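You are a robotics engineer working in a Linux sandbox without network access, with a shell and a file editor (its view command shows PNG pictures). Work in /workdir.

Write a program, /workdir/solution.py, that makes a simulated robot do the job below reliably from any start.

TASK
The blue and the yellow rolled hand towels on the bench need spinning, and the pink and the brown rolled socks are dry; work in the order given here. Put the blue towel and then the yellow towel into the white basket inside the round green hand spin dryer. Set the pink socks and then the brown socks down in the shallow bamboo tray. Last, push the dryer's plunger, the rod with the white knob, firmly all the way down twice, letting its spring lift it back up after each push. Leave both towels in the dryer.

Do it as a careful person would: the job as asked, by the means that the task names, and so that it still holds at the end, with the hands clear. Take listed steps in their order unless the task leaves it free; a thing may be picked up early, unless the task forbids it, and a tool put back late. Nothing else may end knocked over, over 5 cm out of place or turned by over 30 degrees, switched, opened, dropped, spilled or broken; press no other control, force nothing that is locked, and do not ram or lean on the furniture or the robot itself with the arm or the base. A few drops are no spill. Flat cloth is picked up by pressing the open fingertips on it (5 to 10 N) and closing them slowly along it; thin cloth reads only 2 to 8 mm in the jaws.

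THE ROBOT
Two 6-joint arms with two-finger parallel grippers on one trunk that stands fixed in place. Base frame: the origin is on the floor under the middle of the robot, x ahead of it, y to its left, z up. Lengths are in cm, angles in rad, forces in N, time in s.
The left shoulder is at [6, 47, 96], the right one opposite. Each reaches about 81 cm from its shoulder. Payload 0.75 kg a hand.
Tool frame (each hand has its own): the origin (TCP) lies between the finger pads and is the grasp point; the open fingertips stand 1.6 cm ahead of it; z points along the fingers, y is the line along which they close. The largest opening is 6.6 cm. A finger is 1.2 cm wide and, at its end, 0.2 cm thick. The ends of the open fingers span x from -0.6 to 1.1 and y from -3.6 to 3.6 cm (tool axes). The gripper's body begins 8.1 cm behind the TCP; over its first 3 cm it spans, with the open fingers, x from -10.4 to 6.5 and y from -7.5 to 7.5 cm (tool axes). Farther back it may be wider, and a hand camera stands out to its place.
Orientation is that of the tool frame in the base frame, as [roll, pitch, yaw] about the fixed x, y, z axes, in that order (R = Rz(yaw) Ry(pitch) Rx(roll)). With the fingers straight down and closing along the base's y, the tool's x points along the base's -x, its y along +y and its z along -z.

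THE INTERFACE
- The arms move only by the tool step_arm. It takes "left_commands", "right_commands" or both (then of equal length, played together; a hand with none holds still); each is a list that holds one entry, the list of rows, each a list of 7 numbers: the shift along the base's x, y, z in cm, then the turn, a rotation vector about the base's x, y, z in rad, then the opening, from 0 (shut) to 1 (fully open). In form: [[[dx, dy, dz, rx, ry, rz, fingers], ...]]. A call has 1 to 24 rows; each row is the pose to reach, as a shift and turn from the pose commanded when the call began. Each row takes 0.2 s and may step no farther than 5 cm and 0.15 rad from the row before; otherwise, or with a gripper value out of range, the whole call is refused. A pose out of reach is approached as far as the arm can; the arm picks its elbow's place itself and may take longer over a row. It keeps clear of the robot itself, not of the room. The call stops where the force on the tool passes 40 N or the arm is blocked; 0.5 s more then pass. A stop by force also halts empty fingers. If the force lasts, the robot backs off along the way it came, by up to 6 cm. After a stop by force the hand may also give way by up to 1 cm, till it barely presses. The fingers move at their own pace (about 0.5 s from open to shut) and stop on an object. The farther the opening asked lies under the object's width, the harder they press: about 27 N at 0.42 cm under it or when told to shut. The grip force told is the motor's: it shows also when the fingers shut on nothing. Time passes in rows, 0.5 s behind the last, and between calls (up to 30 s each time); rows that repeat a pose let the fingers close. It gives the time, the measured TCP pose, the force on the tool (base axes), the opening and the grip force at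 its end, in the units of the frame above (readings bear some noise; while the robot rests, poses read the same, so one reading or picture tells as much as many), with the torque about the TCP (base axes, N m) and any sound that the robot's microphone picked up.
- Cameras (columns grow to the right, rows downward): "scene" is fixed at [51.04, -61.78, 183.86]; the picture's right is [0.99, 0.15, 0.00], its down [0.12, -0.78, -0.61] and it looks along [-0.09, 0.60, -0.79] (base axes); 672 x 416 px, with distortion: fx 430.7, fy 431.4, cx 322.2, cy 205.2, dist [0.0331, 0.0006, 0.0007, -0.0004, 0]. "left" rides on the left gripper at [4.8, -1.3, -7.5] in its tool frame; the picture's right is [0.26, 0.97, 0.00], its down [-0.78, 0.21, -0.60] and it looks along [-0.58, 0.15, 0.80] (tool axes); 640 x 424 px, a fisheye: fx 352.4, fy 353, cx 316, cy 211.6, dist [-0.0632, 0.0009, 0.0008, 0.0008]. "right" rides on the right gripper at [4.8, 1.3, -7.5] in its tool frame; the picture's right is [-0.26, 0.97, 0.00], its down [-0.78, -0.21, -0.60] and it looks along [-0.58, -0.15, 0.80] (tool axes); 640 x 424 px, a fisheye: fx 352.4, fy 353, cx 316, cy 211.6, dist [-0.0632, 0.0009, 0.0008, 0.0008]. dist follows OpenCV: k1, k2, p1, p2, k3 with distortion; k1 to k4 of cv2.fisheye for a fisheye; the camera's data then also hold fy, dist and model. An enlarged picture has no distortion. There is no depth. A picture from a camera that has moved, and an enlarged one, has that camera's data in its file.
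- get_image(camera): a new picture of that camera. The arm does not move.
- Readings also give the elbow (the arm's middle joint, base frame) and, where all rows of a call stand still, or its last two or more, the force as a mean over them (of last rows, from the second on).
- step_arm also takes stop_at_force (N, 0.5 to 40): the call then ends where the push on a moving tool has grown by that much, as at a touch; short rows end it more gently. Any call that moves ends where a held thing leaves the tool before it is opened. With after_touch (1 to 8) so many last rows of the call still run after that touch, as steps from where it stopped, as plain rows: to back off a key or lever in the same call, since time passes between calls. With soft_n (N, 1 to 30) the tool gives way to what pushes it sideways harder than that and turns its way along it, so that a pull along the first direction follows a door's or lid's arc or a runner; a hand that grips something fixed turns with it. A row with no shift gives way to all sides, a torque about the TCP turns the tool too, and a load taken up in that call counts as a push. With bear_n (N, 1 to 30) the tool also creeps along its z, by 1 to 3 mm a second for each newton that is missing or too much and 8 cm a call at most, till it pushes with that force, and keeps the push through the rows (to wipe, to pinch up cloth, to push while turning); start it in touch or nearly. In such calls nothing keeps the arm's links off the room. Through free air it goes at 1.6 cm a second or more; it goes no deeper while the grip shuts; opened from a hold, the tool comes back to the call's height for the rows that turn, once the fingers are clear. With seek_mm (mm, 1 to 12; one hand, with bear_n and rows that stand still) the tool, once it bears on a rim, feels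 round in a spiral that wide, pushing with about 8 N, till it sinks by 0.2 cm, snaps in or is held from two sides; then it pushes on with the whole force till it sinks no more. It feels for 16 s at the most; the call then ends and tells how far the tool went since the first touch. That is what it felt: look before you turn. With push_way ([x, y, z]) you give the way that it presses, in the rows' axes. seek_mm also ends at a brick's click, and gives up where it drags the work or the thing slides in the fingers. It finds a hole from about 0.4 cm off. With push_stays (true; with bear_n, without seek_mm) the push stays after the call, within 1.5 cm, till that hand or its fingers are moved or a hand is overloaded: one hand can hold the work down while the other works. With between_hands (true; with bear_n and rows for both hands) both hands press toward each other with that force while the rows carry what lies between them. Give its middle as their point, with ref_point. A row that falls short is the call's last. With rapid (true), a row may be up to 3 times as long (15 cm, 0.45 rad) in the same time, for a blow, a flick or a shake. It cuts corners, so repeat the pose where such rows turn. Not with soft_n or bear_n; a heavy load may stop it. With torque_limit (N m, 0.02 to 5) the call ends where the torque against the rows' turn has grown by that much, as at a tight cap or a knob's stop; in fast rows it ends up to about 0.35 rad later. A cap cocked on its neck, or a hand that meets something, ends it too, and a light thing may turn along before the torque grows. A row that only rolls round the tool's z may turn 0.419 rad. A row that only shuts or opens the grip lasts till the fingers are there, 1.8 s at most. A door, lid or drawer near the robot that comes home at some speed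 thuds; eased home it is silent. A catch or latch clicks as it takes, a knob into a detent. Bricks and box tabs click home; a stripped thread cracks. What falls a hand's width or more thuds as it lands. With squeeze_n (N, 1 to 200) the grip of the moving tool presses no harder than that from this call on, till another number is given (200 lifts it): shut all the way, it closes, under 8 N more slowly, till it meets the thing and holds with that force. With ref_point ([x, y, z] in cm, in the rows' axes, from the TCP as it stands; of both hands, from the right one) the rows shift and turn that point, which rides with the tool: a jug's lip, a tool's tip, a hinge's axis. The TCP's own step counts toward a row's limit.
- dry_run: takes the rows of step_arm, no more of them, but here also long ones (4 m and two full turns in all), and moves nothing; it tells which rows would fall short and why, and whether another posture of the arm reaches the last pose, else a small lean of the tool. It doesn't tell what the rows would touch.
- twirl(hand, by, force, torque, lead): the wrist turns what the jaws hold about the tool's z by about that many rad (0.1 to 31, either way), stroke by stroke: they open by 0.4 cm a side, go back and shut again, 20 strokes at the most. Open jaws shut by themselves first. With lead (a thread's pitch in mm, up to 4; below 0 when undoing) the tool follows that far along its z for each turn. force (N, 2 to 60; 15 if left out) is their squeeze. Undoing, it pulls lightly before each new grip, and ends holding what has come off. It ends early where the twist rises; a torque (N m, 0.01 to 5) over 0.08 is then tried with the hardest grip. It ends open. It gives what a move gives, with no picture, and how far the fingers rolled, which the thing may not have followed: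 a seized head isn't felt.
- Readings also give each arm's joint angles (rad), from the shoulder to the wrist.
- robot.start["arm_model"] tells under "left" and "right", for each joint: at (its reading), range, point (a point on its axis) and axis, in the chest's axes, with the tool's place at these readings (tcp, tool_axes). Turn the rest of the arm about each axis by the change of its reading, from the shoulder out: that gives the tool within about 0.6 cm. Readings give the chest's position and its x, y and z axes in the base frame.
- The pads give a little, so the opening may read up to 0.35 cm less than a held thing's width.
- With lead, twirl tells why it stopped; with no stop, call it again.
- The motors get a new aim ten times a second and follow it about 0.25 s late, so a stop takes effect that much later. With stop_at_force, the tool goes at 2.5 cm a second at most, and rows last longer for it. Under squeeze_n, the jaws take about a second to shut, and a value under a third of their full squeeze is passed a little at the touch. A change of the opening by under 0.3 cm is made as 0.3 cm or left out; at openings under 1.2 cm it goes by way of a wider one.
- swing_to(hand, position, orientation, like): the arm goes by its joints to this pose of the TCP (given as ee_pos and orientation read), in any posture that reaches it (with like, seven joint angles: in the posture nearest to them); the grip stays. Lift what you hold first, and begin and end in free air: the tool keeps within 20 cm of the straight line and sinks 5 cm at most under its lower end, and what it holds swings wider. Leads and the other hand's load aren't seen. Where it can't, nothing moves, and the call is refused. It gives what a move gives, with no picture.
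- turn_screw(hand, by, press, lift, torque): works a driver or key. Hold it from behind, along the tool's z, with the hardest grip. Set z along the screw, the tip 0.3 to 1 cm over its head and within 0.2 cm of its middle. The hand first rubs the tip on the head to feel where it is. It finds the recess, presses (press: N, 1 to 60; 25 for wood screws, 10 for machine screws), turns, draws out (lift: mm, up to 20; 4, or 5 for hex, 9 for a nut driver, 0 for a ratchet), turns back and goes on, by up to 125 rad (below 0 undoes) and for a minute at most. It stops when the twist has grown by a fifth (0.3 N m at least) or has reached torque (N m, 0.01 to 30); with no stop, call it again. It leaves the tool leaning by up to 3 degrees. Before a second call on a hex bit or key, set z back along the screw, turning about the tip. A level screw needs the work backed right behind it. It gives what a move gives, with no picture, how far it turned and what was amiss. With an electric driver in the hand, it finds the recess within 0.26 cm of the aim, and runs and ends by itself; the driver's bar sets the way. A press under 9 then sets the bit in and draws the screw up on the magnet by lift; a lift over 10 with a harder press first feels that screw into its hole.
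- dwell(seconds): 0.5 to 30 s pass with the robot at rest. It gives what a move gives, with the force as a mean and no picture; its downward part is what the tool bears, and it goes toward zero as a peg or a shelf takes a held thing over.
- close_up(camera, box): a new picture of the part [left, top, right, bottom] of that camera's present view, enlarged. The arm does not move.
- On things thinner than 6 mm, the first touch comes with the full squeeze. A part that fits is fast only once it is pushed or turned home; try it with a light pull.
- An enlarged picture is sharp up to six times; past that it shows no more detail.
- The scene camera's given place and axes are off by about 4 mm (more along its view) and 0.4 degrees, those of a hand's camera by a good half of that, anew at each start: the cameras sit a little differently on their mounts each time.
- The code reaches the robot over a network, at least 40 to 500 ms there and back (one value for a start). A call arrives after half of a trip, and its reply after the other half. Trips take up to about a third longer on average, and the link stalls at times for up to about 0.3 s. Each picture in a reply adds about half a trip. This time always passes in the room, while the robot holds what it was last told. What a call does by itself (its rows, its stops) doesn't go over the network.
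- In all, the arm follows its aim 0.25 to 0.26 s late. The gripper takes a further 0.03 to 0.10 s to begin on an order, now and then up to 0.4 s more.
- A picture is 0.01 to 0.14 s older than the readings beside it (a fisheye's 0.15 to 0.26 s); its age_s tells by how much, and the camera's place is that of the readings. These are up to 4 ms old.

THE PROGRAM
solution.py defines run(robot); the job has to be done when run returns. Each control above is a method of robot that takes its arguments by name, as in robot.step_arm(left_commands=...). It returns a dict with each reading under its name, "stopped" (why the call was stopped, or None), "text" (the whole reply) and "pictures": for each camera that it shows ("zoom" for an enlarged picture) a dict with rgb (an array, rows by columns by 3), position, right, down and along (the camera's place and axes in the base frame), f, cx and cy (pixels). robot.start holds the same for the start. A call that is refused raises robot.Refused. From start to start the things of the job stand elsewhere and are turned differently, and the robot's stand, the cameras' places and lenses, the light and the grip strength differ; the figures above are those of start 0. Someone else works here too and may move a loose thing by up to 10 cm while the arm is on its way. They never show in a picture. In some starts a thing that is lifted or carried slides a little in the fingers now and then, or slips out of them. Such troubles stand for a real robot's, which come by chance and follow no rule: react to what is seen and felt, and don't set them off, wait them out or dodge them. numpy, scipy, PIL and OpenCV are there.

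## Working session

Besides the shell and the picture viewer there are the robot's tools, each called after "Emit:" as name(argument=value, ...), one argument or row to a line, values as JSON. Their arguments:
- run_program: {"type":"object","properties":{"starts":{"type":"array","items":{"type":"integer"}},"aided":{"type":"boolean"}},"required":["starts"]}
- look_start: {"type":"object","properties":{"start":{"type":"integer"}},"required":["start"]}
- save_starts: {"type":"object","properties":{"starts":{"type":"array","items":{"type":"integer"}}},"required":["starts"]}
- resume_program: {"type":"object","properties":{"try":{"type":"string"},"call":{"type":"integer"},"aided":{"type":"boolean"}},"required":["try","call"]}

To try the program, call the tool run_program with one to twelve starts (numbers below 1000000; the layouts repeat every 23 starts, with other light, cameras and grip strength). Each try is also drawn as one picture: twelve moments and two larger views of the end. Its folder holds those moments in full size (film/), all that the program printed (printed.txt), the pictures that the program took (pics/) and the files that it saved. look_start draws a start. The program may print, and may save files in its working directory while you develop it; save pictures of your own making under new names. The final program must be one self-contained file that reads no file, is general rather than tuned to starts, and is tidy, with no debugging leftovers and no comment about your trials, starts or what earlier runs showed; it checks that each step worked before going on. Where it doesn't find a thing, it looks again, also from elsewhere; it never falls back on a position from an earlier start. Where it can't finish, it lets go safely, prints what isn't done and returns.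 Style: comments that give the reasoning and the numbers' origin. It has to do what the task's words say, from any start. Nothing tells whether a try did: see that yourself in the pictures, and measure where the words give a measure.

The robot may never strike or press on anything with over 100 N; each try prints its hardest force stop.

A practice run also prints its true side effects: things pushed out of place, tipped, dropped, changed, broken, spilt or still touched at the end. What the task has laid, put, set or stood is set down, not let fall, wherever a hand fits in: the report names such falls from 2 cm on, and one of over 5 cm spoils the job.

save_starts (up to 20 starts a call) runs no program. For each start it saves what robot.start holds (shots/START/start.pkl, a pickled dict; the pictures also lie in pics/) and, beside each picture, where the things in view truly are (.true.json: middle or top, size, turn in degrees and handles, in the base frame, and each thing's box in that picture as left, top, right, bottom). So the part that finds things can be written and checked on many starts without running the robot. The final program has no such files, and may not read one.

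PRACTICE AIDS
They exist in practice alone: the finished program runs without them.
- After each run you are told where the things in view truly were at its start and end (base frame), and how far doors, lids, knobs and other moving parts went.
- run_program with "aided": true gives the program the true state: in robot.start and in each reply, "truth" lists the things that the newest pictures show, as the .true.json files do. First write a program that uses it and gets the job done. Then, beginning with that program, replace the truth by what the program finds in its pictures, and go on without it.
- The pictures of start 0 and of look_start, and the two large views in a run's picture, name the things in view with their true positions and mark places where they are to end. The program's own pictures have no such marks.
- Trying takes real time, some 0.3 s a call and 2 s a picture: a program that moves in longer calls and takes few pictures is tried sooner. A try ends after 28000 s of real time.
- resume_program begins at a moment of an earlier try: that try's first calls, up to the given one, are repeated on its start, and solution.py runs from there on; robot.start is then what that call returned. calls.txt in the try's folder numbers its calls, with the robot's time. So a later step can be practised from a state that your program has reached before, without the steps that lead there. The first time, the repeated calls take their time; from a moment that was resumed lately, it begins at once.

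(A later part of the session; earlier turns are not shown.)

```bash
cd /workdir; wc -l dev/src/*.py; cat dev/build.sh; cat dev/src/00_head.py dev/src/10_picture.py
```

```text
  118 dev/src/00_head.py
  130 dev/src/10_picture.py
  234 dev/src/20_find.py
  154 dev/src/30_model.py
  288 dev/src/40_plan.py
  150 dev/src/50_arm.py
  550 dev/src/60_job.py
 1624 total
#!/bin/bash
cd /workdir/dev; cat src/*.py > ../solution.py; [ "$1" = dev ] && cat tail.py >> ../solution.py; python3 -c "import ast;ast.parse(open('../solution.py').read())"; wc -l ../solution.py
"""Load a hand spin dryer with two towels, put two sock rolls in a tray, and pump the dryer twice.

Lengths are in cm, forces in N, and angles in rad unless a name or comment says degrees.
"""
from collections import namedtuple
from types import SimpleNamespace

import cv2
import numpy as np
from scipy.optimize import least_squares
from scipy.spatial.transform import Rotation

UP = np.array([0.0, 0.0, 1.0])

# The things of the job, as measured in enlarged pictures.
BENCH_Z = 85.0
TUB_RADIUS, TUB_FOOT_RADIUS, TUB_TOP = 13.0, 12.5, 105.0
BASKET_RADIUS, BASKET_TOP = 11.0, 103.0
BASKET_FLOOR_RADIUS, BASKET_FLOOR = 10.0, 90.2
PLUNGER_OFFSET, PLUNGER_TRAVEL = 16.5, 7.0      # from the tub's axis; from rest to its stop
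KNOB_RADIUS, KNOB_THICKNESS, KNOB_TOP = 3.0, 2.0, 107.5
HOUSING_HALF, HOUSING_TOP = 3.5, 97.5           # the green block that carries the plunger
TRAY_HALF, TRAY_FLOOR, TRAY_TOP = np.array([10.0, 7.5]), 85.4, 86.8
ROLL_SIZE = {"blue": (2.1, 6.25), "yellow": (2.1, 6.25),     # radius, half length
             "pink": (2.75, 4.25), "brown": (2.75, 4.25)}


def unit(v):
    return v / np.linalg.norm(v, axis=-1, keepdims=True)


def heading(angle):
    """The level unit vector at this angle from the base's x."""
    angle = np.asarray(angle, float)
    return np.stack([np.cos(angle), np.sin(angle), np.zeros_like(angle)], -1)


def bearing(v):
    return np.arctan2(v[..., 1], v[..., 0])


def turn(rotation_vector):
    return Rotation.from_rotvec(rotation_vector).as_matrix()


def turn_between(start, end):
    """The rotation vector, in base axes, that takes one orientation to another."""
    return Rotation.from_matrix(end @ np.swapaxes(start, -1, -2)).as_rotvec()


def about(axis, angle):
    """Rotation matrices about the x (0), y (1) or z (2) axis, for an array of angles."""
    angle = np.asarray(angle, float)
    i, j = (axis + 1) % 3, (axis + 2) % 3
    m = np.zeros(angle.shape + (3, 3))
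    m[..., axis, axis] = 1
    m[..., i, i] = m[..., j, j] = np.cos(angle)
    m[..., j, i] = np.sin(angle)
    m[..., i, j] = -np.sin(angle)
    return m


class Cylinder:
    """A roll, the tub or the knob; `foot` is the radius at the end that the axis points away from."""

    def __init__(self, centre, axis, radius, half, foot=None):
        self.centre, self.axis = np.array(centre, float), unit(np.array(axis, float))
        self.radius, self.half = radius, half
        self.foot = radius if foot is None else foot

    def moved(self, centre, axis=None):
        return Cylinder(centre, self.axis if axis is None else axis, self.radius, self.half, self.foot)

    def ray_gap(self, origin, rays):
        """How far each ray passes outside (+) or inside (-) the outline.

        A convex body is the meet of its tangent planes, so this is the largest distance
        to a tangent plane among those that run parallel to the ray.
        """
        cos = rays @ self.axis
        along = self.axis - cos[:, None] * rays
        sin = np.maximum(np.linalg.norm(along, axis=1), 1e-6)
        along /= sin[:, None]
        offset = origin - self.centre
        u, v = along @ offset, np.abs(np.cross(rays, along) @ offset)
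        phi = np.linspace(0, np.pi, 37)
        axial = sin[:, None] * np.cos(phi)
        radial = np.sqrt(1 - np.minimum(axial ** 2, 1))
        support = np.maximum(self.half * axial + self.radius * radial,
                             -self.half * axial + self.foot * radial)
        return (u[:, None] * np.cos(phi) + v[:, None] * np.sin(phi) - support).max(1)

    def distance(self, points):
        """Signed distance of points from the surface."""
        offset = points - self.centre
        along = offset @ self.axis
        across = np.sqrt(np.maximum((offset ** 2).sum(-1) - along ** 2, 0))
        return corner_distance(across - self.radius, np.abs(along) - self.half)


def corner_distance(a, b):
    """Signed distance from a body, given the distances from two of its faces that meet squarely."""
    return np.hypot(np.maximum(a, 0), np.maximum(b, 0)) + np.minimum(np.maximum(a, b), 0)


def lying_roll(colour, xy, angle, floor=BENCH_Z):
    radius, half = ROLL_SIZE[colour]
    return Cylinder([xy[0], xy[1], floor + radius], heading(angle), radius, half)


def standing_tub(xy):
    return Cylinder([xy[0], xy[1], (TUB_TOP + BENCH_Z) / 2], UP, TUB_RADIUS,
                    (TUB_TOP - BENCH_Z) / 2, TUB_FOOT_RADIUS)


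def raised_knob(xy):
    return Cylinder([xy[0], xy[1], KNOB_TOP - KNOB_THICKNESS / 2], UP, KNOB_RADIUS, KNOB_THICKNESS / 2 - 0.2)


# ---------------------------------------------------------------- pictures

class Picture:
    """A camera picture with its geometry and its pixels sorted by colour."""

    def __init__(self, data):
        self.rgb = np.asarray(data["rgb"])
        self.size = np.array(self.rgb.shape[1::-1])
        self.origin = np.array(data["position"], float)
        self.axes = np.array([data["right"], data["down"], data["along"]], float).T
        self.focal = np.array([data["f"], data.get("fy", data["f"])])
        self.middle = np.array([data["cx"], data["cy"]])
        self.fisheye = data.get("model") == "fisheye"
        self.dist = np.array(data.get("dist", np.zeros(4)), float)
        self.masks = colour_masks(self.rgb)

    def _distort(self, r):
        k = self.dist if self.fisheye else self.dist[:2]
        return r * (1 + sum(c * r ** (2 * n + 2) for n, c in enumerate(k)))

    def project(self, points):
        local = (np.asarray(points, float) - self.origin) @ self.axes
        off_axis = np.maximum(np.hypot(local[..., 0], local[..., 1]), 1e-9)
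        r = np.minimum(np.arctan2(off_axis, local[..., 2]), 1.5)
        r = self._distort(r if self.fisheye else np.minimum(np.tan(r), 2.0))
        return self.middle + self.focal * local[..., :2] * (r / off_axis)[..., None]

    def rays(self, pixels):
        flat = (np.asarray(pixels, float) - self.middle) / self.focal
        seen = np.maximum(np.linalg.norm(flat, axis=-1, keepdims=True), 1e-9)
        r = seen
        for _ in range(8):
            r = r * seen / self._distort(r)
        angle = r if self.fisheye else np.arctan(r)
        return np.concatenate([flat / seen * np.sin(angle), np.cos(angle)], -1) @ self.axes.T

    def on_level(self, pixels, z):
        rays = self.rays(pixels)
        return self.origin + rays * (z - self.origin[2]) / np.minimum(rays[..., 2:], -1e-3)

    def sample(self, image, points, outside=0):
        """The image's values where these points show."""
        pixels = np.round(self.project(points)).astype(int)
        inside = ((pixels >= 0) & (pixels < self.size)).all(-1)
        pixels = np.clip(pixels, 0, self.size - 1)
        return np.where(inside, image[pixels[..., 1], pixels[..., 0]], outside)

    def any_of(self, names):
        return np.any([self.masks[name] for name in names], axis=0)

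    def hide_fingers(self, position, axes, width):
        """The glossy fingers mirror the colours near them, so they are blanked by their known shape."""
        corners = np.array([[x, y, z] for x0, x1, thick, z in ((-0.2, 0.9, 0.2, 1.6), (-1.7, 2.0, 1.3, -2.2),
                                                               (-2.7, 3.0, 2.2, -5.0), (-2.7, 2.8, 2.2, -6.6))
                            for x in (x0, x1) for y in (width / 2, width / 2 + thick)])
        covered = np.zeros(self.rgb.shape[:2], np.uint8)
        for sign in (1, -1):
            pixels = self.project(position + (corners * [1, sign, 1]) @ axes.T)
            cv2.fillConvexPoly(covered, cv2.convexHull(np.round(pixels).astype(np.int32)), 1)
        covered = cv2.dilate(covered, np.ones((17, 17), np.uint8)) > 0
        self.masks = {name: mask | covered if name == "black" else mask & ~covered
                      for name, mask in self.masks.items()}

    def shift(self, pivot, offset, twist):
        """Turn the camera about a point and then move it."""
        self.origin = pivot + offset + turn(twist) @ (self.origin - pivot)
        self.axes = turn(twist) @ self.axes

    def blobs(self, colour, least=25):
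        """The patches of a colour, largest first, each as a mask and its middle pixel."""
        count, labels, stats, middles = cv2.connectedComponentsWithStats(self.masks[colour].astype(np.uint8))
        order = sorted(range(1, count), key=lambda n: -stats[n, cv2.CC_STAT_AREA])
        return [(labels == n, middles[n]) for n in order[:25] if stats[n, cv2.CC_STAT_AREA] >= least]

    def outline(self, mask, hiders, inside, count=100):
        """Rays through the mask's edges that face away from the pixel `inside`,
        except where the picture's frame or a hider makes that edge."""
        contours, _ = cv2.findContours(mask.astype(np.uint8), cv2.RETR_EXTERNAL, cv2.CHAIN_APPROX_NONE)
        if not contours:
            return np.zeros((0, 3))
        edge = np.concatenate(contours)[:, 0]
        hidden = self.any_of(hiders).astype(np.uint8)
        hidden[[0, -1]] = hidden[:, [0, -1]] = 1
        hidden = cv2.dilate(hidden, np.ones((9, 9), np.uint8))
        beyond = np.round(edge + 4 * unit(edge - inside + 1e-6)).astype(int).clip(0, self.size - 1)
        edge = edge[(hidden[edge[:, 1], edge[:, 0]] == 0) & ~mask[beyond[:, 1], beyond[:, 0]]]
        return self.rays(edge[::len(edge) // count + 1])


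def colour_masks(rgb):
    """Sort the pixels by hue, after using the bench's wood to take out the camera's colour cast."""
    image = cv2.GaussianBlur(rgb.astype(np.float32) / 255, (0, 0), 1.0)
    hue, sat, value = cv2.split(cv2.cvtColor(image, cv2.COLOR_RGB2HSV))
    wood = (hue > 24) & (hue < 44) & (sat > 0.25) & (sat < 0.55) & (value > 0.35) & (value < 0.97)
    level = 0.6
    if wood.mean() > 0.02:
        tone = np.median(image[wood], axis=0)
        level = tone[0]
        image = image * (np.float32([1.0, 0.829, 0.62]) * level / tone)     # hue 33 deg, saturation 0.38
        hue, sat, value = cv2.split(cv2.cvtColor(image, cv2.COLOR_RGB2HSV))
    hue = (hue + 60) % 360 - 60                 # degrees; keeps pink in one piece
    chroma, value = sat * value / level, value / level
    # In shade, wood and brown wool both grow more saturated and turn by some degrees toward yellow.
    warm = hue - 15 * (sat - 0.4)
    coloured = chroma > 0.08
    # The yellow towel keeps a hue of 47 degrees and more; wood comes up to that in deep shade only.
    yellowish = ((warm > 41.5) | (hue > 46 + 25 * np.maximum(0.6 - value, 0))) & (hue < 65)
    masks = {
        "green": coloured & (hue > 68) & (hue < 135) & (sat > 0.42),
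        "blue": coloured & (hue > 190) & (hue < 235) & (sat > 0.33),
        "pink": coloured & (hue > -45) & (hue < 5) & (sat > 0.2) & (value > 0.3),
        "yellow": yellowish & (sat > 0.26) & (value > 0.3 + np.maximum(0.6 - sat, 0) * 1.8),
        "brown": coloured & (warm > 8) & (warm < 26) & (sat > 0.25) & (chroma > 0.11) & (value < 1.0),
        "wood": (warm > 27) & (warm < 41) & ~yellowish & (sat > 0.2) & (value > 0.4),
        "white": (sat < 0.2) & (value > 0.7),
        "black": (value < 0.4) & (chroma < 0.1),
    }
    # Opening removes the thin fringes where two other colours blend.
    masks = {name: morph(mask, cv2.MORPH_OPEN, 5) for name, mask in masks.items()}
    # Closing bridges the shaded spiral in the yellow towel's end, which has the colour of wood.
    masks["yellow"] = morph(masks["yellow"], cv2.MORPH_CLOSE, 11)
    masks["wood"] &= ~masks["yellow"]
    return masks


def morph(mask, operation, size):
    kernel = cv2.getStructuringElement(cv2.MORPH_ELLIPSE, (size, size))
    return cv2.morphologyEx(mask.astype(np.uint8), operation, kernel) > 0
```

```bash
cd /workdir; cat dev/src/60_job.py
```

```text
# ---------------------------------------------------------------- what is known about the bench

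TOWELS, SOCKS = ("blue", "yellow"), ("pink", "brown")
# How far a hand may truly be from where it is thought to be: x, y, z, and turns about them.
# At first this includes the scene camera's error, since all places are kept in that camera's terms.
FIRST_DOUBT = np.array([1.5, 1.5, 0.5, 0.06, 0.06, 0.06])
NEW_POSTURE_DOUBT = np.array([0.6, 0.6, 0.4, 0.04, 0.04, 0.04])
SAME_POSTURE_DOUBT = np.array([0.3, 0.3, 0.2, 0.015, 0.015, 0.015])
BEARINGS = np.radians(np.arange(360.0))
# Evidence for the tray: it scores 5 to 8 in full view; one of its sides and some grain score about 3 at most.
TRAY_FOUND, TRAY_CONFIRMED = 4.0, 3.0


def apart(first, second):
    return np.linalg.norm((first - second)[:2])


def well_seen(point, camera):
    """From afar and at a flat angle, a hand's camera can't tell how far off a thing is."""
    distance = np.linalg.norm(point - camera)
    return distance < 20 or distance < min(60, 2.4 * (camera[2] - point[2]))


class Bench:
    """Where the things are, kept up to date from the pictures."""

    def __init__(self, link, arms):
        self.link, self.arms = link, arms
        self.overview = self.tub = self.tray = self.between = None
        self.plunger_votes = np.zeros(len(BEARINGS))
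        self.rolls, self.unsure = {}, {"tray", *ROLL_SIZE}

    @property
    def plunger_bearing(self):
        return BEARINGS[self.plunger_votes.argmax()]

    @property
    def knob_top(self):
        return np.append(self.tub.centre[:2], KNOB_TOP) + PLUNGER_OFFSET * heading(self.plunger_bearing)

    @property
    def tray_middle(self):
        return np.append(self.tray[:2], TRAY_FLOOR)

    @property
    def basket_middle(self):
        return np.append(self.tub.centre[:2], BASKET_FLOOR)

    def loose_colours(self):
        return [colour for colour in ROLL_SIZE if all(arm.colour != colour for arm in self.arms)]

    def obstacles(self, arm=None, without=None, knob=True):
        """What stands in the way; with an arm given, the other arm too unless it is at home."""
        others = [other for other in self.arms if arm not in (None, other) and not other.at_home]
        spheres = (others[0].body().centres(others[0].joints), others[0].body().radii) if others else None
        # A finger may brush a roll that lies in the basket or the tray, so such a roll counts as thinner.
        rolls = [Cylinder(roll.centre, roll.axis, roll.radius - 0.7 * self.in_place(colour), roll.half)
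                 for colour, roll in self.rolls.items() if colour in self.loose_colours() and colour != without]
        return Obstacles(self.tub.centre, self.plunger_bearing, self.tray, rolls, spheres, knob)

    def in_place(self, colour):
        if colour in self.unsure or colour not in self.loose_colours():
            return False
        roll = self.rolls[colour]
        if colour in TOWELS:
            return apart(roll.centre, self.tub.centre) < BASKET_RADIUS + 1
        ends = roll.centre + np.outer([1, -1], roll.half * roll.axis) - self.tray_middle
        return bool((np.abs(ends @ about(2, self.tray[2]))[:, :2] < TRAY_HALF - 0.3).all())

    def site(self, colour):
        """Where this roll belongs."""
        pair, middle, reach = (TOWELS, self.basket_middle, 5.5) if colour in TOWELS else (SOCKS, self.tray_middle, 6.5)
        return SimpleNamespace(middle=middle, reach=reach, empty=not any(map(self.in_place, pair)),
                               entry=TUB_TOP + 5 if colour in TOWELS else TRAY_TOP + 10)

    def note_free_stretch(self):
        """The bench between tub and tray. It starts 4 cm before the tub's axis, well behind the front edge."""
        middle = np.array([self.tub.centre[0] + 8, (self.tub.centre[1] + self.tray[1]) / 2, BENCH_Z])
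        self.between = SimpleNamespace(middle=middle, reach=12, empty=False, entry=BENCH_Z + 11)

    def scene_picture(self, middle=None, span=0):
        """A new picture from the fixed camera; enlarged to a square of the bench, if one is given."""
        if middle is None:
            self.overview = Picture(self.link.call("get_image", camera="scene")["pictures"]["scene"])
            return self.overview
        corners = self.overview.project(middle + span * np.array([[1, 1, 0], [1, -1, 0], [-1, 1, 0], [-1, -1, 0]]))
        box = np.concatenate([corners.min(0), corners.max(0)]).clip(0, np.tile(self.overview.size, 2))
        return Picture(self.link.call("close_up", camera="scene", box=box.round().tolist())["pictures"]["zoom"])

    def hand_picture(self, arm):
        picture = Picture(self.link.call("get_image", camera=arm.side)["pictures"][arm.side])
        position, axes, _, _ = forward(arm.side, arm.joints)
        picture.hide_fingers(position, axes, arm.width)
        picture.shift(position, arm.shift, Rotation.from_matrix(arm.twist).as_rotvec())
        return picture

    def note_tub(self, picture):
        tub, share = find_tub(picture)
        if tub is not None and (self.tub is None or (share > 0.4 and apart(tub.centre, self.tub.centre) > 2)):
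            self.unsure.update(colour for colour in TOWELS if self.in_place(colour))
            self.tub, self.plunger_votes = tub, 0.3 * self.plunger_votes
            self.note_plunger(picture)

    def note_plunger(self, picture):
        self.plunger_votes += np.maximum(plunger_agreement(picture, self.tub, BEARINGS), 0) ** 2

    def note_tray(self, picture, middle=None, span=25):
        """Look for the tray around its last place, or around `middle`; a new place needs the stronger evidence."""
        tray, evidence = find_tray(picture, self.tray if middle is None else middle, span)
        moved = self.tray is None or apart(tray, self.tray) > 3
        if evidence > (TRAY_FOUND if moved else TRAY_CONFIRMED):
            if moved:
                self.unsure.update([colour for colour in SOCKS if self.in_place(colour)])
            self.tray = tray
            self.unsure.discard("tray")

    def sight_rolls(self, picture):
        """The rolls in a picture. One whose place is sure may have been moved by 10 cm, if it shows clearly."""
        sightings = {}
        for colour in self.loose_colours():
            known = self.rolls.get(colour)
            seen = find_roll(picture, colour, self.tub, known)
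            if seen and (colour in self.unsure or apart(seen.roll.centre, known.centre) < (14 if seen.clear else 4.5)):
                sightings[colour] = seen
        return sightings

    def note_rolls(self, picture, sightings, placed):
        """Take over the places measured in a picture, and doubt those that show bare bench."""
        for colour in self.loose_colours():
            known = self.rolls.get(colour)
            if colour in placed:
                if sightings[colour].clear:
                    self.unsure.discard(colour)
                if sightings[colour].clear or colour in self.unsure or apart(placed[colour].centre, known.centre) < 2.5:
                    self.rolls[colour] = placed[colour]
            elif colour not in sightings and colour not in self.unsure:
                if picture.sample(picture.masks["wood"], roll_spheres(known.centre, known.axis, 3, known.half)).all():
                    self.unsure.add(colour)

    def glance(self):
        """Check with the scene camera whether someone has moved anything."""
        picture = self.scene_picture((self.basket_middle + self.tray_middle) / 2, 42)
        self.note_tub(picture)
        sightings = self.sight_rolls(picture)
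        # A hand's camera measures better, so only what is new is taken from this one.
        self.note_rolls(picture, sightings, {
            colour: seen.roll for colour, seen in sightings.items()
            if colour in self.unsure or apart(seen.roll.centre, self.rolls[colour].centre) > 3})
        return picture

    def look(self, arm, doubt=NEW_POSTURE_DOUBT):
        """Take a hand's picture, and correct the hand's pose and the rolls' places by it."""
        if not arm.corrections:
            doubt = FIRST_DOUBT
        elif doubt is NEW_POSTURE_DOUBT:
            arm.recall_correction()
        picture, pivot = self.hand_picture(arm), arm.pose[0]
        sightings = {colour: seen for colour, seen in self.sight_rolls(picture).items()
                     if well_seen(seen.roll.centre, picture.origin)}
        marks = {colour: roll for colour, roll in self.rolls.items() if colour not in self.unsure}
        offset, twist, placed = register(picture, pivot, self.tub, marks, sightings, doubt)
        arm.shift, arm.twist = arm.shift + offset, turn(twist) @ arm.twist
        if not arm.colour:          # a held roll fills most of the picture
            arm.corrections.append((arm.joints, arm.shift, arm.twist))
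        picture.shift(pivot, offset, twist)
        self.note_rolls(picture, sightings, placed)
        return picture


# ---------------------------------------------------------------- the job

ATTEMPTS = 7
# In cm a row. The basket is geared to about 11 rad/s for each cm/s of the plunger: this gives some 300 turns
# a minute, and from 400 on the towels would climb its wall.
PUSH_PACE = 0.6


class Job:
    def __init__(self, robot):
        self.link = Link(robot)
        self.arms = [Arm(self.link, side) for side in SIDES]
        self.bench = Bench(self.link, self.arms)
        self.views = []             # what was looked at lately, and along which ray
        self.pushes = 0
        # The arm that best lays the present roll in its place, and the cost of passing the roll to it.
        self.taker, self.relay_cost, self.relayed = None, RELAY_COST, np.inf

    def other(self, arm):
        return self.arms[1 - self.arms.index(arm)]

    def holder(self):
        return next((arm for arm in self.arms if arm.colour), None)

    def go_home(self, arm):
        if not arm.at_home:
            arm.travel(arm.home, self.bench.obstacles(arm))

    def travel(self, arm, pose):
        """Bring a hand to a pose, with the other arm out of the way."""
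        self.go_home(self.other(arm))
        if not arm.colour:
            arm.opening = OPENING
        arm.travel_to(pose, self.bench.obstacles(arm))

    def inspect(self, target, arm=None):
        """Look at a place from above, with the given arm or the better placed one, from a new direction."""
        tried = [ray for place, ray in self.views if apart(place, target) < 8]
        arm, view = min(((arm, plan_view(arm, target, self.bench.tub, self.bench.obstacles(), tried))
                         for arm in ([arm] if arm else self.arms)), key=lambda option: option[1].cost)
        self.views.append((target, view.ray))
        self.travel(arm, view.pose)
        return self.bench.look(arm)

    def survey(self):
        """Find the dryer and the tray; if the scene camera doesn't show them, the hands look round."""
        bench, everywhere = self.bench, np.array([50.0, 15.0, BENCH_Z])

        def pictures():
            yield bench.scene_picture()
            yield bench.scene_picture(everywhere, 50)
            # At their home height the hands pass over all that stands on the bench.
            for swing in (0.0, 0.5, 0.9, 0.0):
                for arm in self.arms:
                    inward = np.array([-swing * np.sign(SHOULDER[arm.side][1]), 0, 0, 0, 0, 0])
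                    arm.follow(np.linspace(arm.joints, arm.home + inward, 20), 3.5)
                    yield bench.hand_picture(arm)
                yield bench.scene_picture(everywhere, 50)

        for picture in pictures():
            bench.note_tub(picture)
            if "tray" in bench.unsure:
                bench.note_tray(picture, everywhere, 45)
            if bench.tub is not None and "tray" not in bench.unsure:
                bench.note_plunger(bench.glance())
                bench.note_free_stretch()
                return
        raise Setback("the dryer or the tray is nowhere to be seen")

    def locate_tray(self):
        """Make sure of the tray's place: by the scene camera, else from above, else by a new survey."""
        bench = self.bench
        bench.note_tray(bench.scene_picture(bench.tray_middle, 26))
        for _ in range(2):
            if "tray" in bench.unsure:
                bench.note_tray(self.inspect(bench.tray_middle))
        if "tray" in bench.unsure:
            for arm in self.arms:
                self.go_home(arm)
            self.survey()

    def locate(self, colour):
        """Make sure of a roll's place: by the scene camera, else from above its last place and all over the bench."""
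        bench = self.bench
        bench.glance()
        between = bench.between.middle
        places = [None, None, between, bench.basket_middle, None, bench.tray_middle - [15, 0, 0],
                  between + [15, 0, 0], None, between - [15, 0, 0]]
        for place in places:
            if colour not in bench.unsure:
                return
            if place is not None or colour in bench.rolls:
                self.inspect(bench.rolls[colour].centre if place is None else place)
        if colour in bench.unsure:
            raise Setback(f"the {colour} roll is nowhere to be seen")

    def check_in(self, arm):
        """Before an arm first goes near anything, its camera finds out where the hand truly is. Tells if it just did."""
        if arm.corrections:
            return False
        tub, tray = self.bench.basket_middle, self.bench.tray_middle
        target = tub + UP * 10 if arm.side == "right" else (tub + 2 * tray) / 3 - [8, 0, 0]
        self.bench.note_plunger(self.inspect(target, arm))
        return True

    def laying_cost(self, arm, colour, hold=Hold(0.0, 0.2, 0.0)):
        """What it would cost this arm to lay the roll down where it belongs."""
        return plan_release(arm, colour, hold, self.bench.site(colour), self.bench.obstacles(without=colour)).cost

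    def choose_grasp(self, colour):
        """The arm and grasp that bring the roll to its place best, if need be by way of a second grasp."""
        roll, obstacles = self.bench.rolls[colour], self.bench.obstacles(without=colour)
        laying = {arm: self.laying_cost(arm, colour) for arm in self.arms}
        self.taker = min(laying, key=laying.get)
        if laying[self.taker] > HOPELESS:
            raise Setback(f"no hand reaches the {colour} roll's place")
        self.relayed = self.relay_cost + laying[self.taker]
        grasps = [(arm, plan_grasp(arm, roll, obstacles, bearing(roll.axis) + flip))
                  for arm in self.arms for flip in (0, np.pi)]
        grasps.sort(key=lambda option: option[1].cost)
        best, least = grasps[0], np.inf
        for arm, grasp in grasps:
            # Of two like grasps, the one that needs less turning of the wrist is quicker.
            total = grasp.cost + 0.1 * abs(arm.body().joints_for(*grasp.pose)[0][5] - arm.joints[5])
            if grasp.cost < HOPELESS and total + laying[self.taker] < least:
                direct = self.laying_cost(arm, colour, grasp.hold) if laying[arm] < self.relayed else np.inf
                if total + min(direct, self.relayed) < least:
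                    best, least = (arm, grasp), total + min(direct, self.relayed)
        return best

    def look_again(self, arm, colour, doubt):
        """Measure a roll that the hand is about to touch; gives how far it is from where it was thought to be."""
        before = self.bench.rolls[colour]
        self.bench.look(arm, doubt)
        roll = self.bench.rolls[colour]
        if roll is before:
            self.bench.unsure.add(colour)
            raise Setback(f"the {colour} roll is no longer there")
        if apart(roll.centre, before.centre) > 3 or abs(roll.axis @ before.axis) < 0.9:
            raise Setback(f"the {colour} roll lies otherwise than planned")
        # Along its axis, a roll's place is both less well seen and of less matter.
        moved = roll.centre - before.centre
        return np.linalg.norm(moved - 0.6 * (moved @ roll.axis) * roll.axis)

    def rake(self, colour):
        """Draw a roll nearer that is too far off for a sure grasp; tell whether there was a way."""
        bench = self.bench
        arm, plan = min(((arm, plan_rake(arm, bench.rolls[colour], bench.obstacles(without=colour))) for arm in self.arms),
                        key=lambda option: option[1].cost)
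        if plan.cost > HOPELESS:
            return False
        self.check_in(arm)
        self.travel(arm, plan.hover)
        for doubt in (NEW_POSTURE_DOUBT, SAME_POSTURE_DOUBT):
            self.look_again(arm, colour, doubt)
        plan = plan_rake(arm, bench.rolls[colour], bench.obstacles(without=colour), plan.values)
        arm.opening = PRODDING_WIDTH
        bench.unsure.add(colour)
        arm.settle_at(plan.above, 0.7)
        arm.settle_at(plan.start, 0.5)
        arm.move_to(plan.end, 1.0)
        arm.move_to((plan.end[0] + UP * 6, plan.end[1]))
        return True

    def pick(self, colour, arm, grasp):
        bench = self.bench
        self.travel(arm, grasp.hover)
        # The hand looks from there and again with its fingertips 1 cm from the roll, until two looks agree.
        for looks in range(5):
            error = self.look_again(arm, colour, SAME_POSTURE_DOUBT if looks else NEW_POSTURE_DOUBT)
            grasp = plan_grasp(arm, bench.rolls[colour], bench.obstacles(without=colour), grasp.way, grasp.values)
            if grasp.cost > HOPELESS:
                raise Setback(f"the {colour} roll has no room for the fingers")
            if looks and error < 0.6:
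                break
            arm.move_to(grasp.poised)
        else:
            raise Setback(f"the {colour} roll doesn't lie still")
        if apart(arm.pose[0], grasp.poised[0]) > 0.6:
            arm.move_to(grasp.poised)
        if not arm.settle_at(grasp.pose, 0.5) and np.linalg.norm(arm.pose[0] - grasp.pose[0]) > 1.2:
            raise Setback(f"the fingers don't get round the {colour} roll")
        if np.linalg.norm(grasp.shut[0] - grasp.pose[0]) > 0.4:
            # Sprung lightly against the bench, the lower finger stays there while the upper one comes down.
            arm.move_to(grasp.shut)
        arm.colour, arm.hold = colour, grasp.hold
        arm.set_fingers(0.0)
        self.check_hold(arm)
        arm.move_to(grasp.hover, 2.0)
        self.check_hold(arm)

    def check_hold(self, arm):
        """Squeezed, a roll keeps a third of its width at least; empty fingers shut all the way."""
        if arm.colour and arm.width < 0.2 * ROLL_SIZE[arm.colour][0]:
            colour, arm.colour = arm.colour, None
            self.bench.rolls[colour] = lying_roll(colour, arm.pose[0], bearing(arm.pose[1][:, 0]))
            self.bench.unsure.add(colour)
            raise Setback(f"the {colour} roll isn't in the fingers")

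    def lay_down(self, arm, release):
        """Lower the held roll onto its floor, open there, and rise clear of it."""
        colour = arm.colour
        if release.cost > HOPELESS:
            raise Setback(f"the place for the {colour} roll isn't free")
        arm.travel_to(release.above, self.bench.obstacles(arm), 2.0)
        self.check_hold(arm)
        if not arm.settle_at(release.pose, 0.6) and arm.pose[0][2] > release.pose[0][2] + 1.5:
            raise Setback(f"something is in the {colour} roll's way")
        arm.set_fingers(release_width(colour))
        arm.colour, self.bench.rolls[colour] = None, release.roll
        arm.move_to(release.above)

    def put_down(self, arm):
        """Lay the held roll where it belongs; where this grasp is too awkward for that, on the bench for a new one."""
        bench, colour = self.bench, arm.colour
        site = bench.site(colour)
        release = plan_release(arm, colour, arm.hold, site, bench.obstacles())
        if release.cost > min(self.relayed, HOPELESS):
            relay = plan_relay(arm, self.taker, colour, arm.hold, bench.between, bench.obstacles())
            if relay.cost < HOPELESS and self.relayed + relay.cost < release.cost:
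                self.travel(arm, plan_entry(arm, relay, bench.between.entry, bench.obstacles()))
                bench.glance()
                bench.look(arm)
                self.lay_down(arm, plan_relay(arm, self.taker, colour, arm.hold, bench.between, bench.obstacles(), relay.values))
                self.relay_cost *= 4
                return
        if release.cost > HOPELESS:
            raise Setback(f"the {arm.side} hand can't lay the {colour} roll down")
        self.travel(arm, plan_entry(arm, release, site.entry, bench.obstacles()))
        picture = bench.glance()
        if colour in SOCKS:
            bench.note_tray(picture)
        bench.look(arm)
        if apart(bench.site(colour).middle, site.middle) > 3:
            raise Setback(f"the {colour} roll's place has been moved")
        self.lay_down(arm, plan_release(arm, colour, arm.hold, bench.site(colour), bench.obstacles(), release.values))
        # The roll counts as put away only once it, and the tray round a sock, have been seen anew.
        bench.unsure.add(colour)
        if colour in TOWELS:
            arm.travel_to(plan_entry(arm, release, site.entry, bench.obstacles()), bench.obstacles(arm), 2.5)
            self.inspect(site.middle, arm)
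        else:
            bench.unsure.add("tray")
            bench.note_tray(self.inspect(site.middle, arm))

    def deliver(self, colour):
        """Carry a roll from wherever it is until it is seen in its place."""
        bench = self.bench
        for rounds in range(8):
            if not self.holder():
                if colour in SOCKS and (not bench.in_place(colour) or "tray" in bench.unsure):
                    self.locate_tray()
                self.locate(colour)
                if bench.in_place(colour):
                    return
                arm, grasp = self.choose_grasp(colour)
                if grasp.shallow and rounds < 4 and self.rake(colour):
                    continue
                if grasp.cost > HOPELESS:
                    raise Setback(f"no hand gets round the {colour} roll")
                if self.check_in(arm):
                    arm, grasp = self.choose_grasp(colour)
                self.pick(colour, arm, grasp)
            self.put_down(self.holder())
        raise Setback(f"the {colour} roll doesn't stay in its place")

    def find_knob(self, arm):
        """The knob's top as the hand's camera sees it; it has to be all the way up."""
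        picture = self.bench.look(arm)
        line = np.arange(-4, 4.1, 0.25)
        places = self.bench.knob_top + np.stack(np.meshgrid(line, line, [0.0, -2.5, -5.0]), -1).reshape(-1, 3)
        scores = knob_agreement(picture, places)
        top = peak(places, scores)
        if scores.max() < 0.4 or top[2] < KNOB_TOP - 1.5:
            raise Setback("the plunger's knob isn't seen at its rest")
        return np.append(top[:2], KNOB_TOP)

    def push_down(self, arm, top, axes):
        """One stroke: down until the plunger's stop halts the hand."""
        touching = drawn_back(top, axes, FINGERTIP)[0]
        arm.set_fingers(PRODDING_WIDTH)
        arm.settle_at((touching + UP * 1.2, axes), 0.5)
        depth = touching[2] - arm.pose[0][2]
        # The spring holds the soft arm back by 1 to 2 cm, so the first stretch ends short of the stop.
        step = PLUNGER_TRAVEL - depth
        for _ in range(12):
            try:
                arm.press_down(step, PUSH_PACE)
            except Setback:
                # A stop by force lets the hand give way, so it is judged by the depth before it.
                if depth + step > PLUNGER_TRAVEL - 0.8 and depth > PLUNGER_TRAVEL / 2:
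                    return
                break
            before, depth = depth, touching[2] - arm.pose[0][2]
            if depth - before < 0.35 * step and depth > PLUNGER_TRAVEL - 1.2:
                return
            if depth > PLUNGER_TRAVEL + 1.5:
                break
            # Each further 0.5 cm of command is about 5 N more, and is followed unless the stop is reached.
            step = np.clip(PLUNGER_TRAVEL - 0.5 - depth, 0.5, 1.2)
        raise Setback("the plunger wasn't pushed to its stop")

    def pump(self):
        bench = self.bench
        bench.glance()
        arm, plan = min(((arm, plan_push(arm, bench.knob_top, bench.obstacles(knob=False))) for arm in self.arms),
                        key=lambda option: option[1].cost)
        if plan.cost > HOPELESS:
            raise Setback("no hand reaches the plunger")
        self.check_in(arm)
        self.travel(arm, drawn_back(bench.knob_top + UP * 5, plan.axes, FINGERTIP))
        top = self.find_knob(arm)
        while self.pushes < 2:
            self.push_down(arm, top, plan.axes)
            self.pushes += 1
            arm.settle_at(drawn_back(top + UP * 5, plan.axes, FINGERTIP), 1.5)
            arm.set_fingers(OPENING)
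            top = self.find_knob(arm)

    def recover(self):
        """After a setback: learn whether a held roll is still there, and draw the hands back from what they are near."""
        holder = self.holder()
        for arm in sorted(self.arms, key=lambda arm: arm is holder):
            try:
                arm.set_fingers(0.0 if arm.colour else max(arm.opening, 5.2))
                self.check_hold(arm)
            except Setback as setback:
                print(setback)
            body = arm.body()
            if self.bench.tub is not None and self.bench.tray is not None and not arm.at_home:
                obstacles = self.bench.obstacles(arm)
                ways_out = [arm.pose, drawn_back(*arm.pose, 5), (arm.pose[0] + UP * 5, arm.pose[1])]
                arm.move_to(min(ways_out, key=lambda pose: body.cost_at(*pose, obstacles, HOVERING_ROOM)))

    def persist(self, step, *arguments):
        """Try a step again until it works; tell whether it did."""
        self.views, self.relay_cost = [], RELAY_COST
        for attempt in range(ATTEMPTS):
            try:
                if attempt:
                    self.recover()
                step(*arguments)
                return True
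            except Setback as setback:
                print(f"{step.__name__} {' '.join(arguments)}: {setback}")
        return False

    def withdraw(self):
        """Lay down on the bench whatever is still held, and bring both hands home."""
        bench, arm = self.bench, self.holder()
        if arm:
            self.go_home(self.other(arm))
            self.lay_down(arm, plan_release(arm, arm.colour, arm.hold, bench.between, bench.obstacles()))
        for arm in self.arms:
            self.go_home(arm)

    def work(self):
        """Do the steps in their order, and give the first one that failed."""
        bench = self.bench
        if not self.persist(self.survey):
            return "anything: the dryer or the tray wasn't found"
        # The second round costs nothing unless a roll has been moved since it was put away.
        for colour in 2 * (*TOWELS, *SOCKS):
            if not bench.in_place(colour) and not self.persist(self.deliver, colour):
                return f"putting the {colour} roll away, and all that follows it"
        if not self.persist(self.pump):
            return f"the plunger's two pushes ({self.pushes} made)"
        self.persist(bench.glance)
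        for colour in ROLL_SIZE:
            if not (colour in bench.unsure or bench.in_place(colour) or self.persist(self.deliver, colour)):
                return f"putting back the {colour} roll, which has left its place"
        return None


def run(robot):
    job = Job(robot)
    undone = job.work()
    if job.bench.tub is not None and job.bench.tray is not None:
        job.persist(job.withdraw)
    print(f"Not done: {undone}." if undone else "Done.")
```

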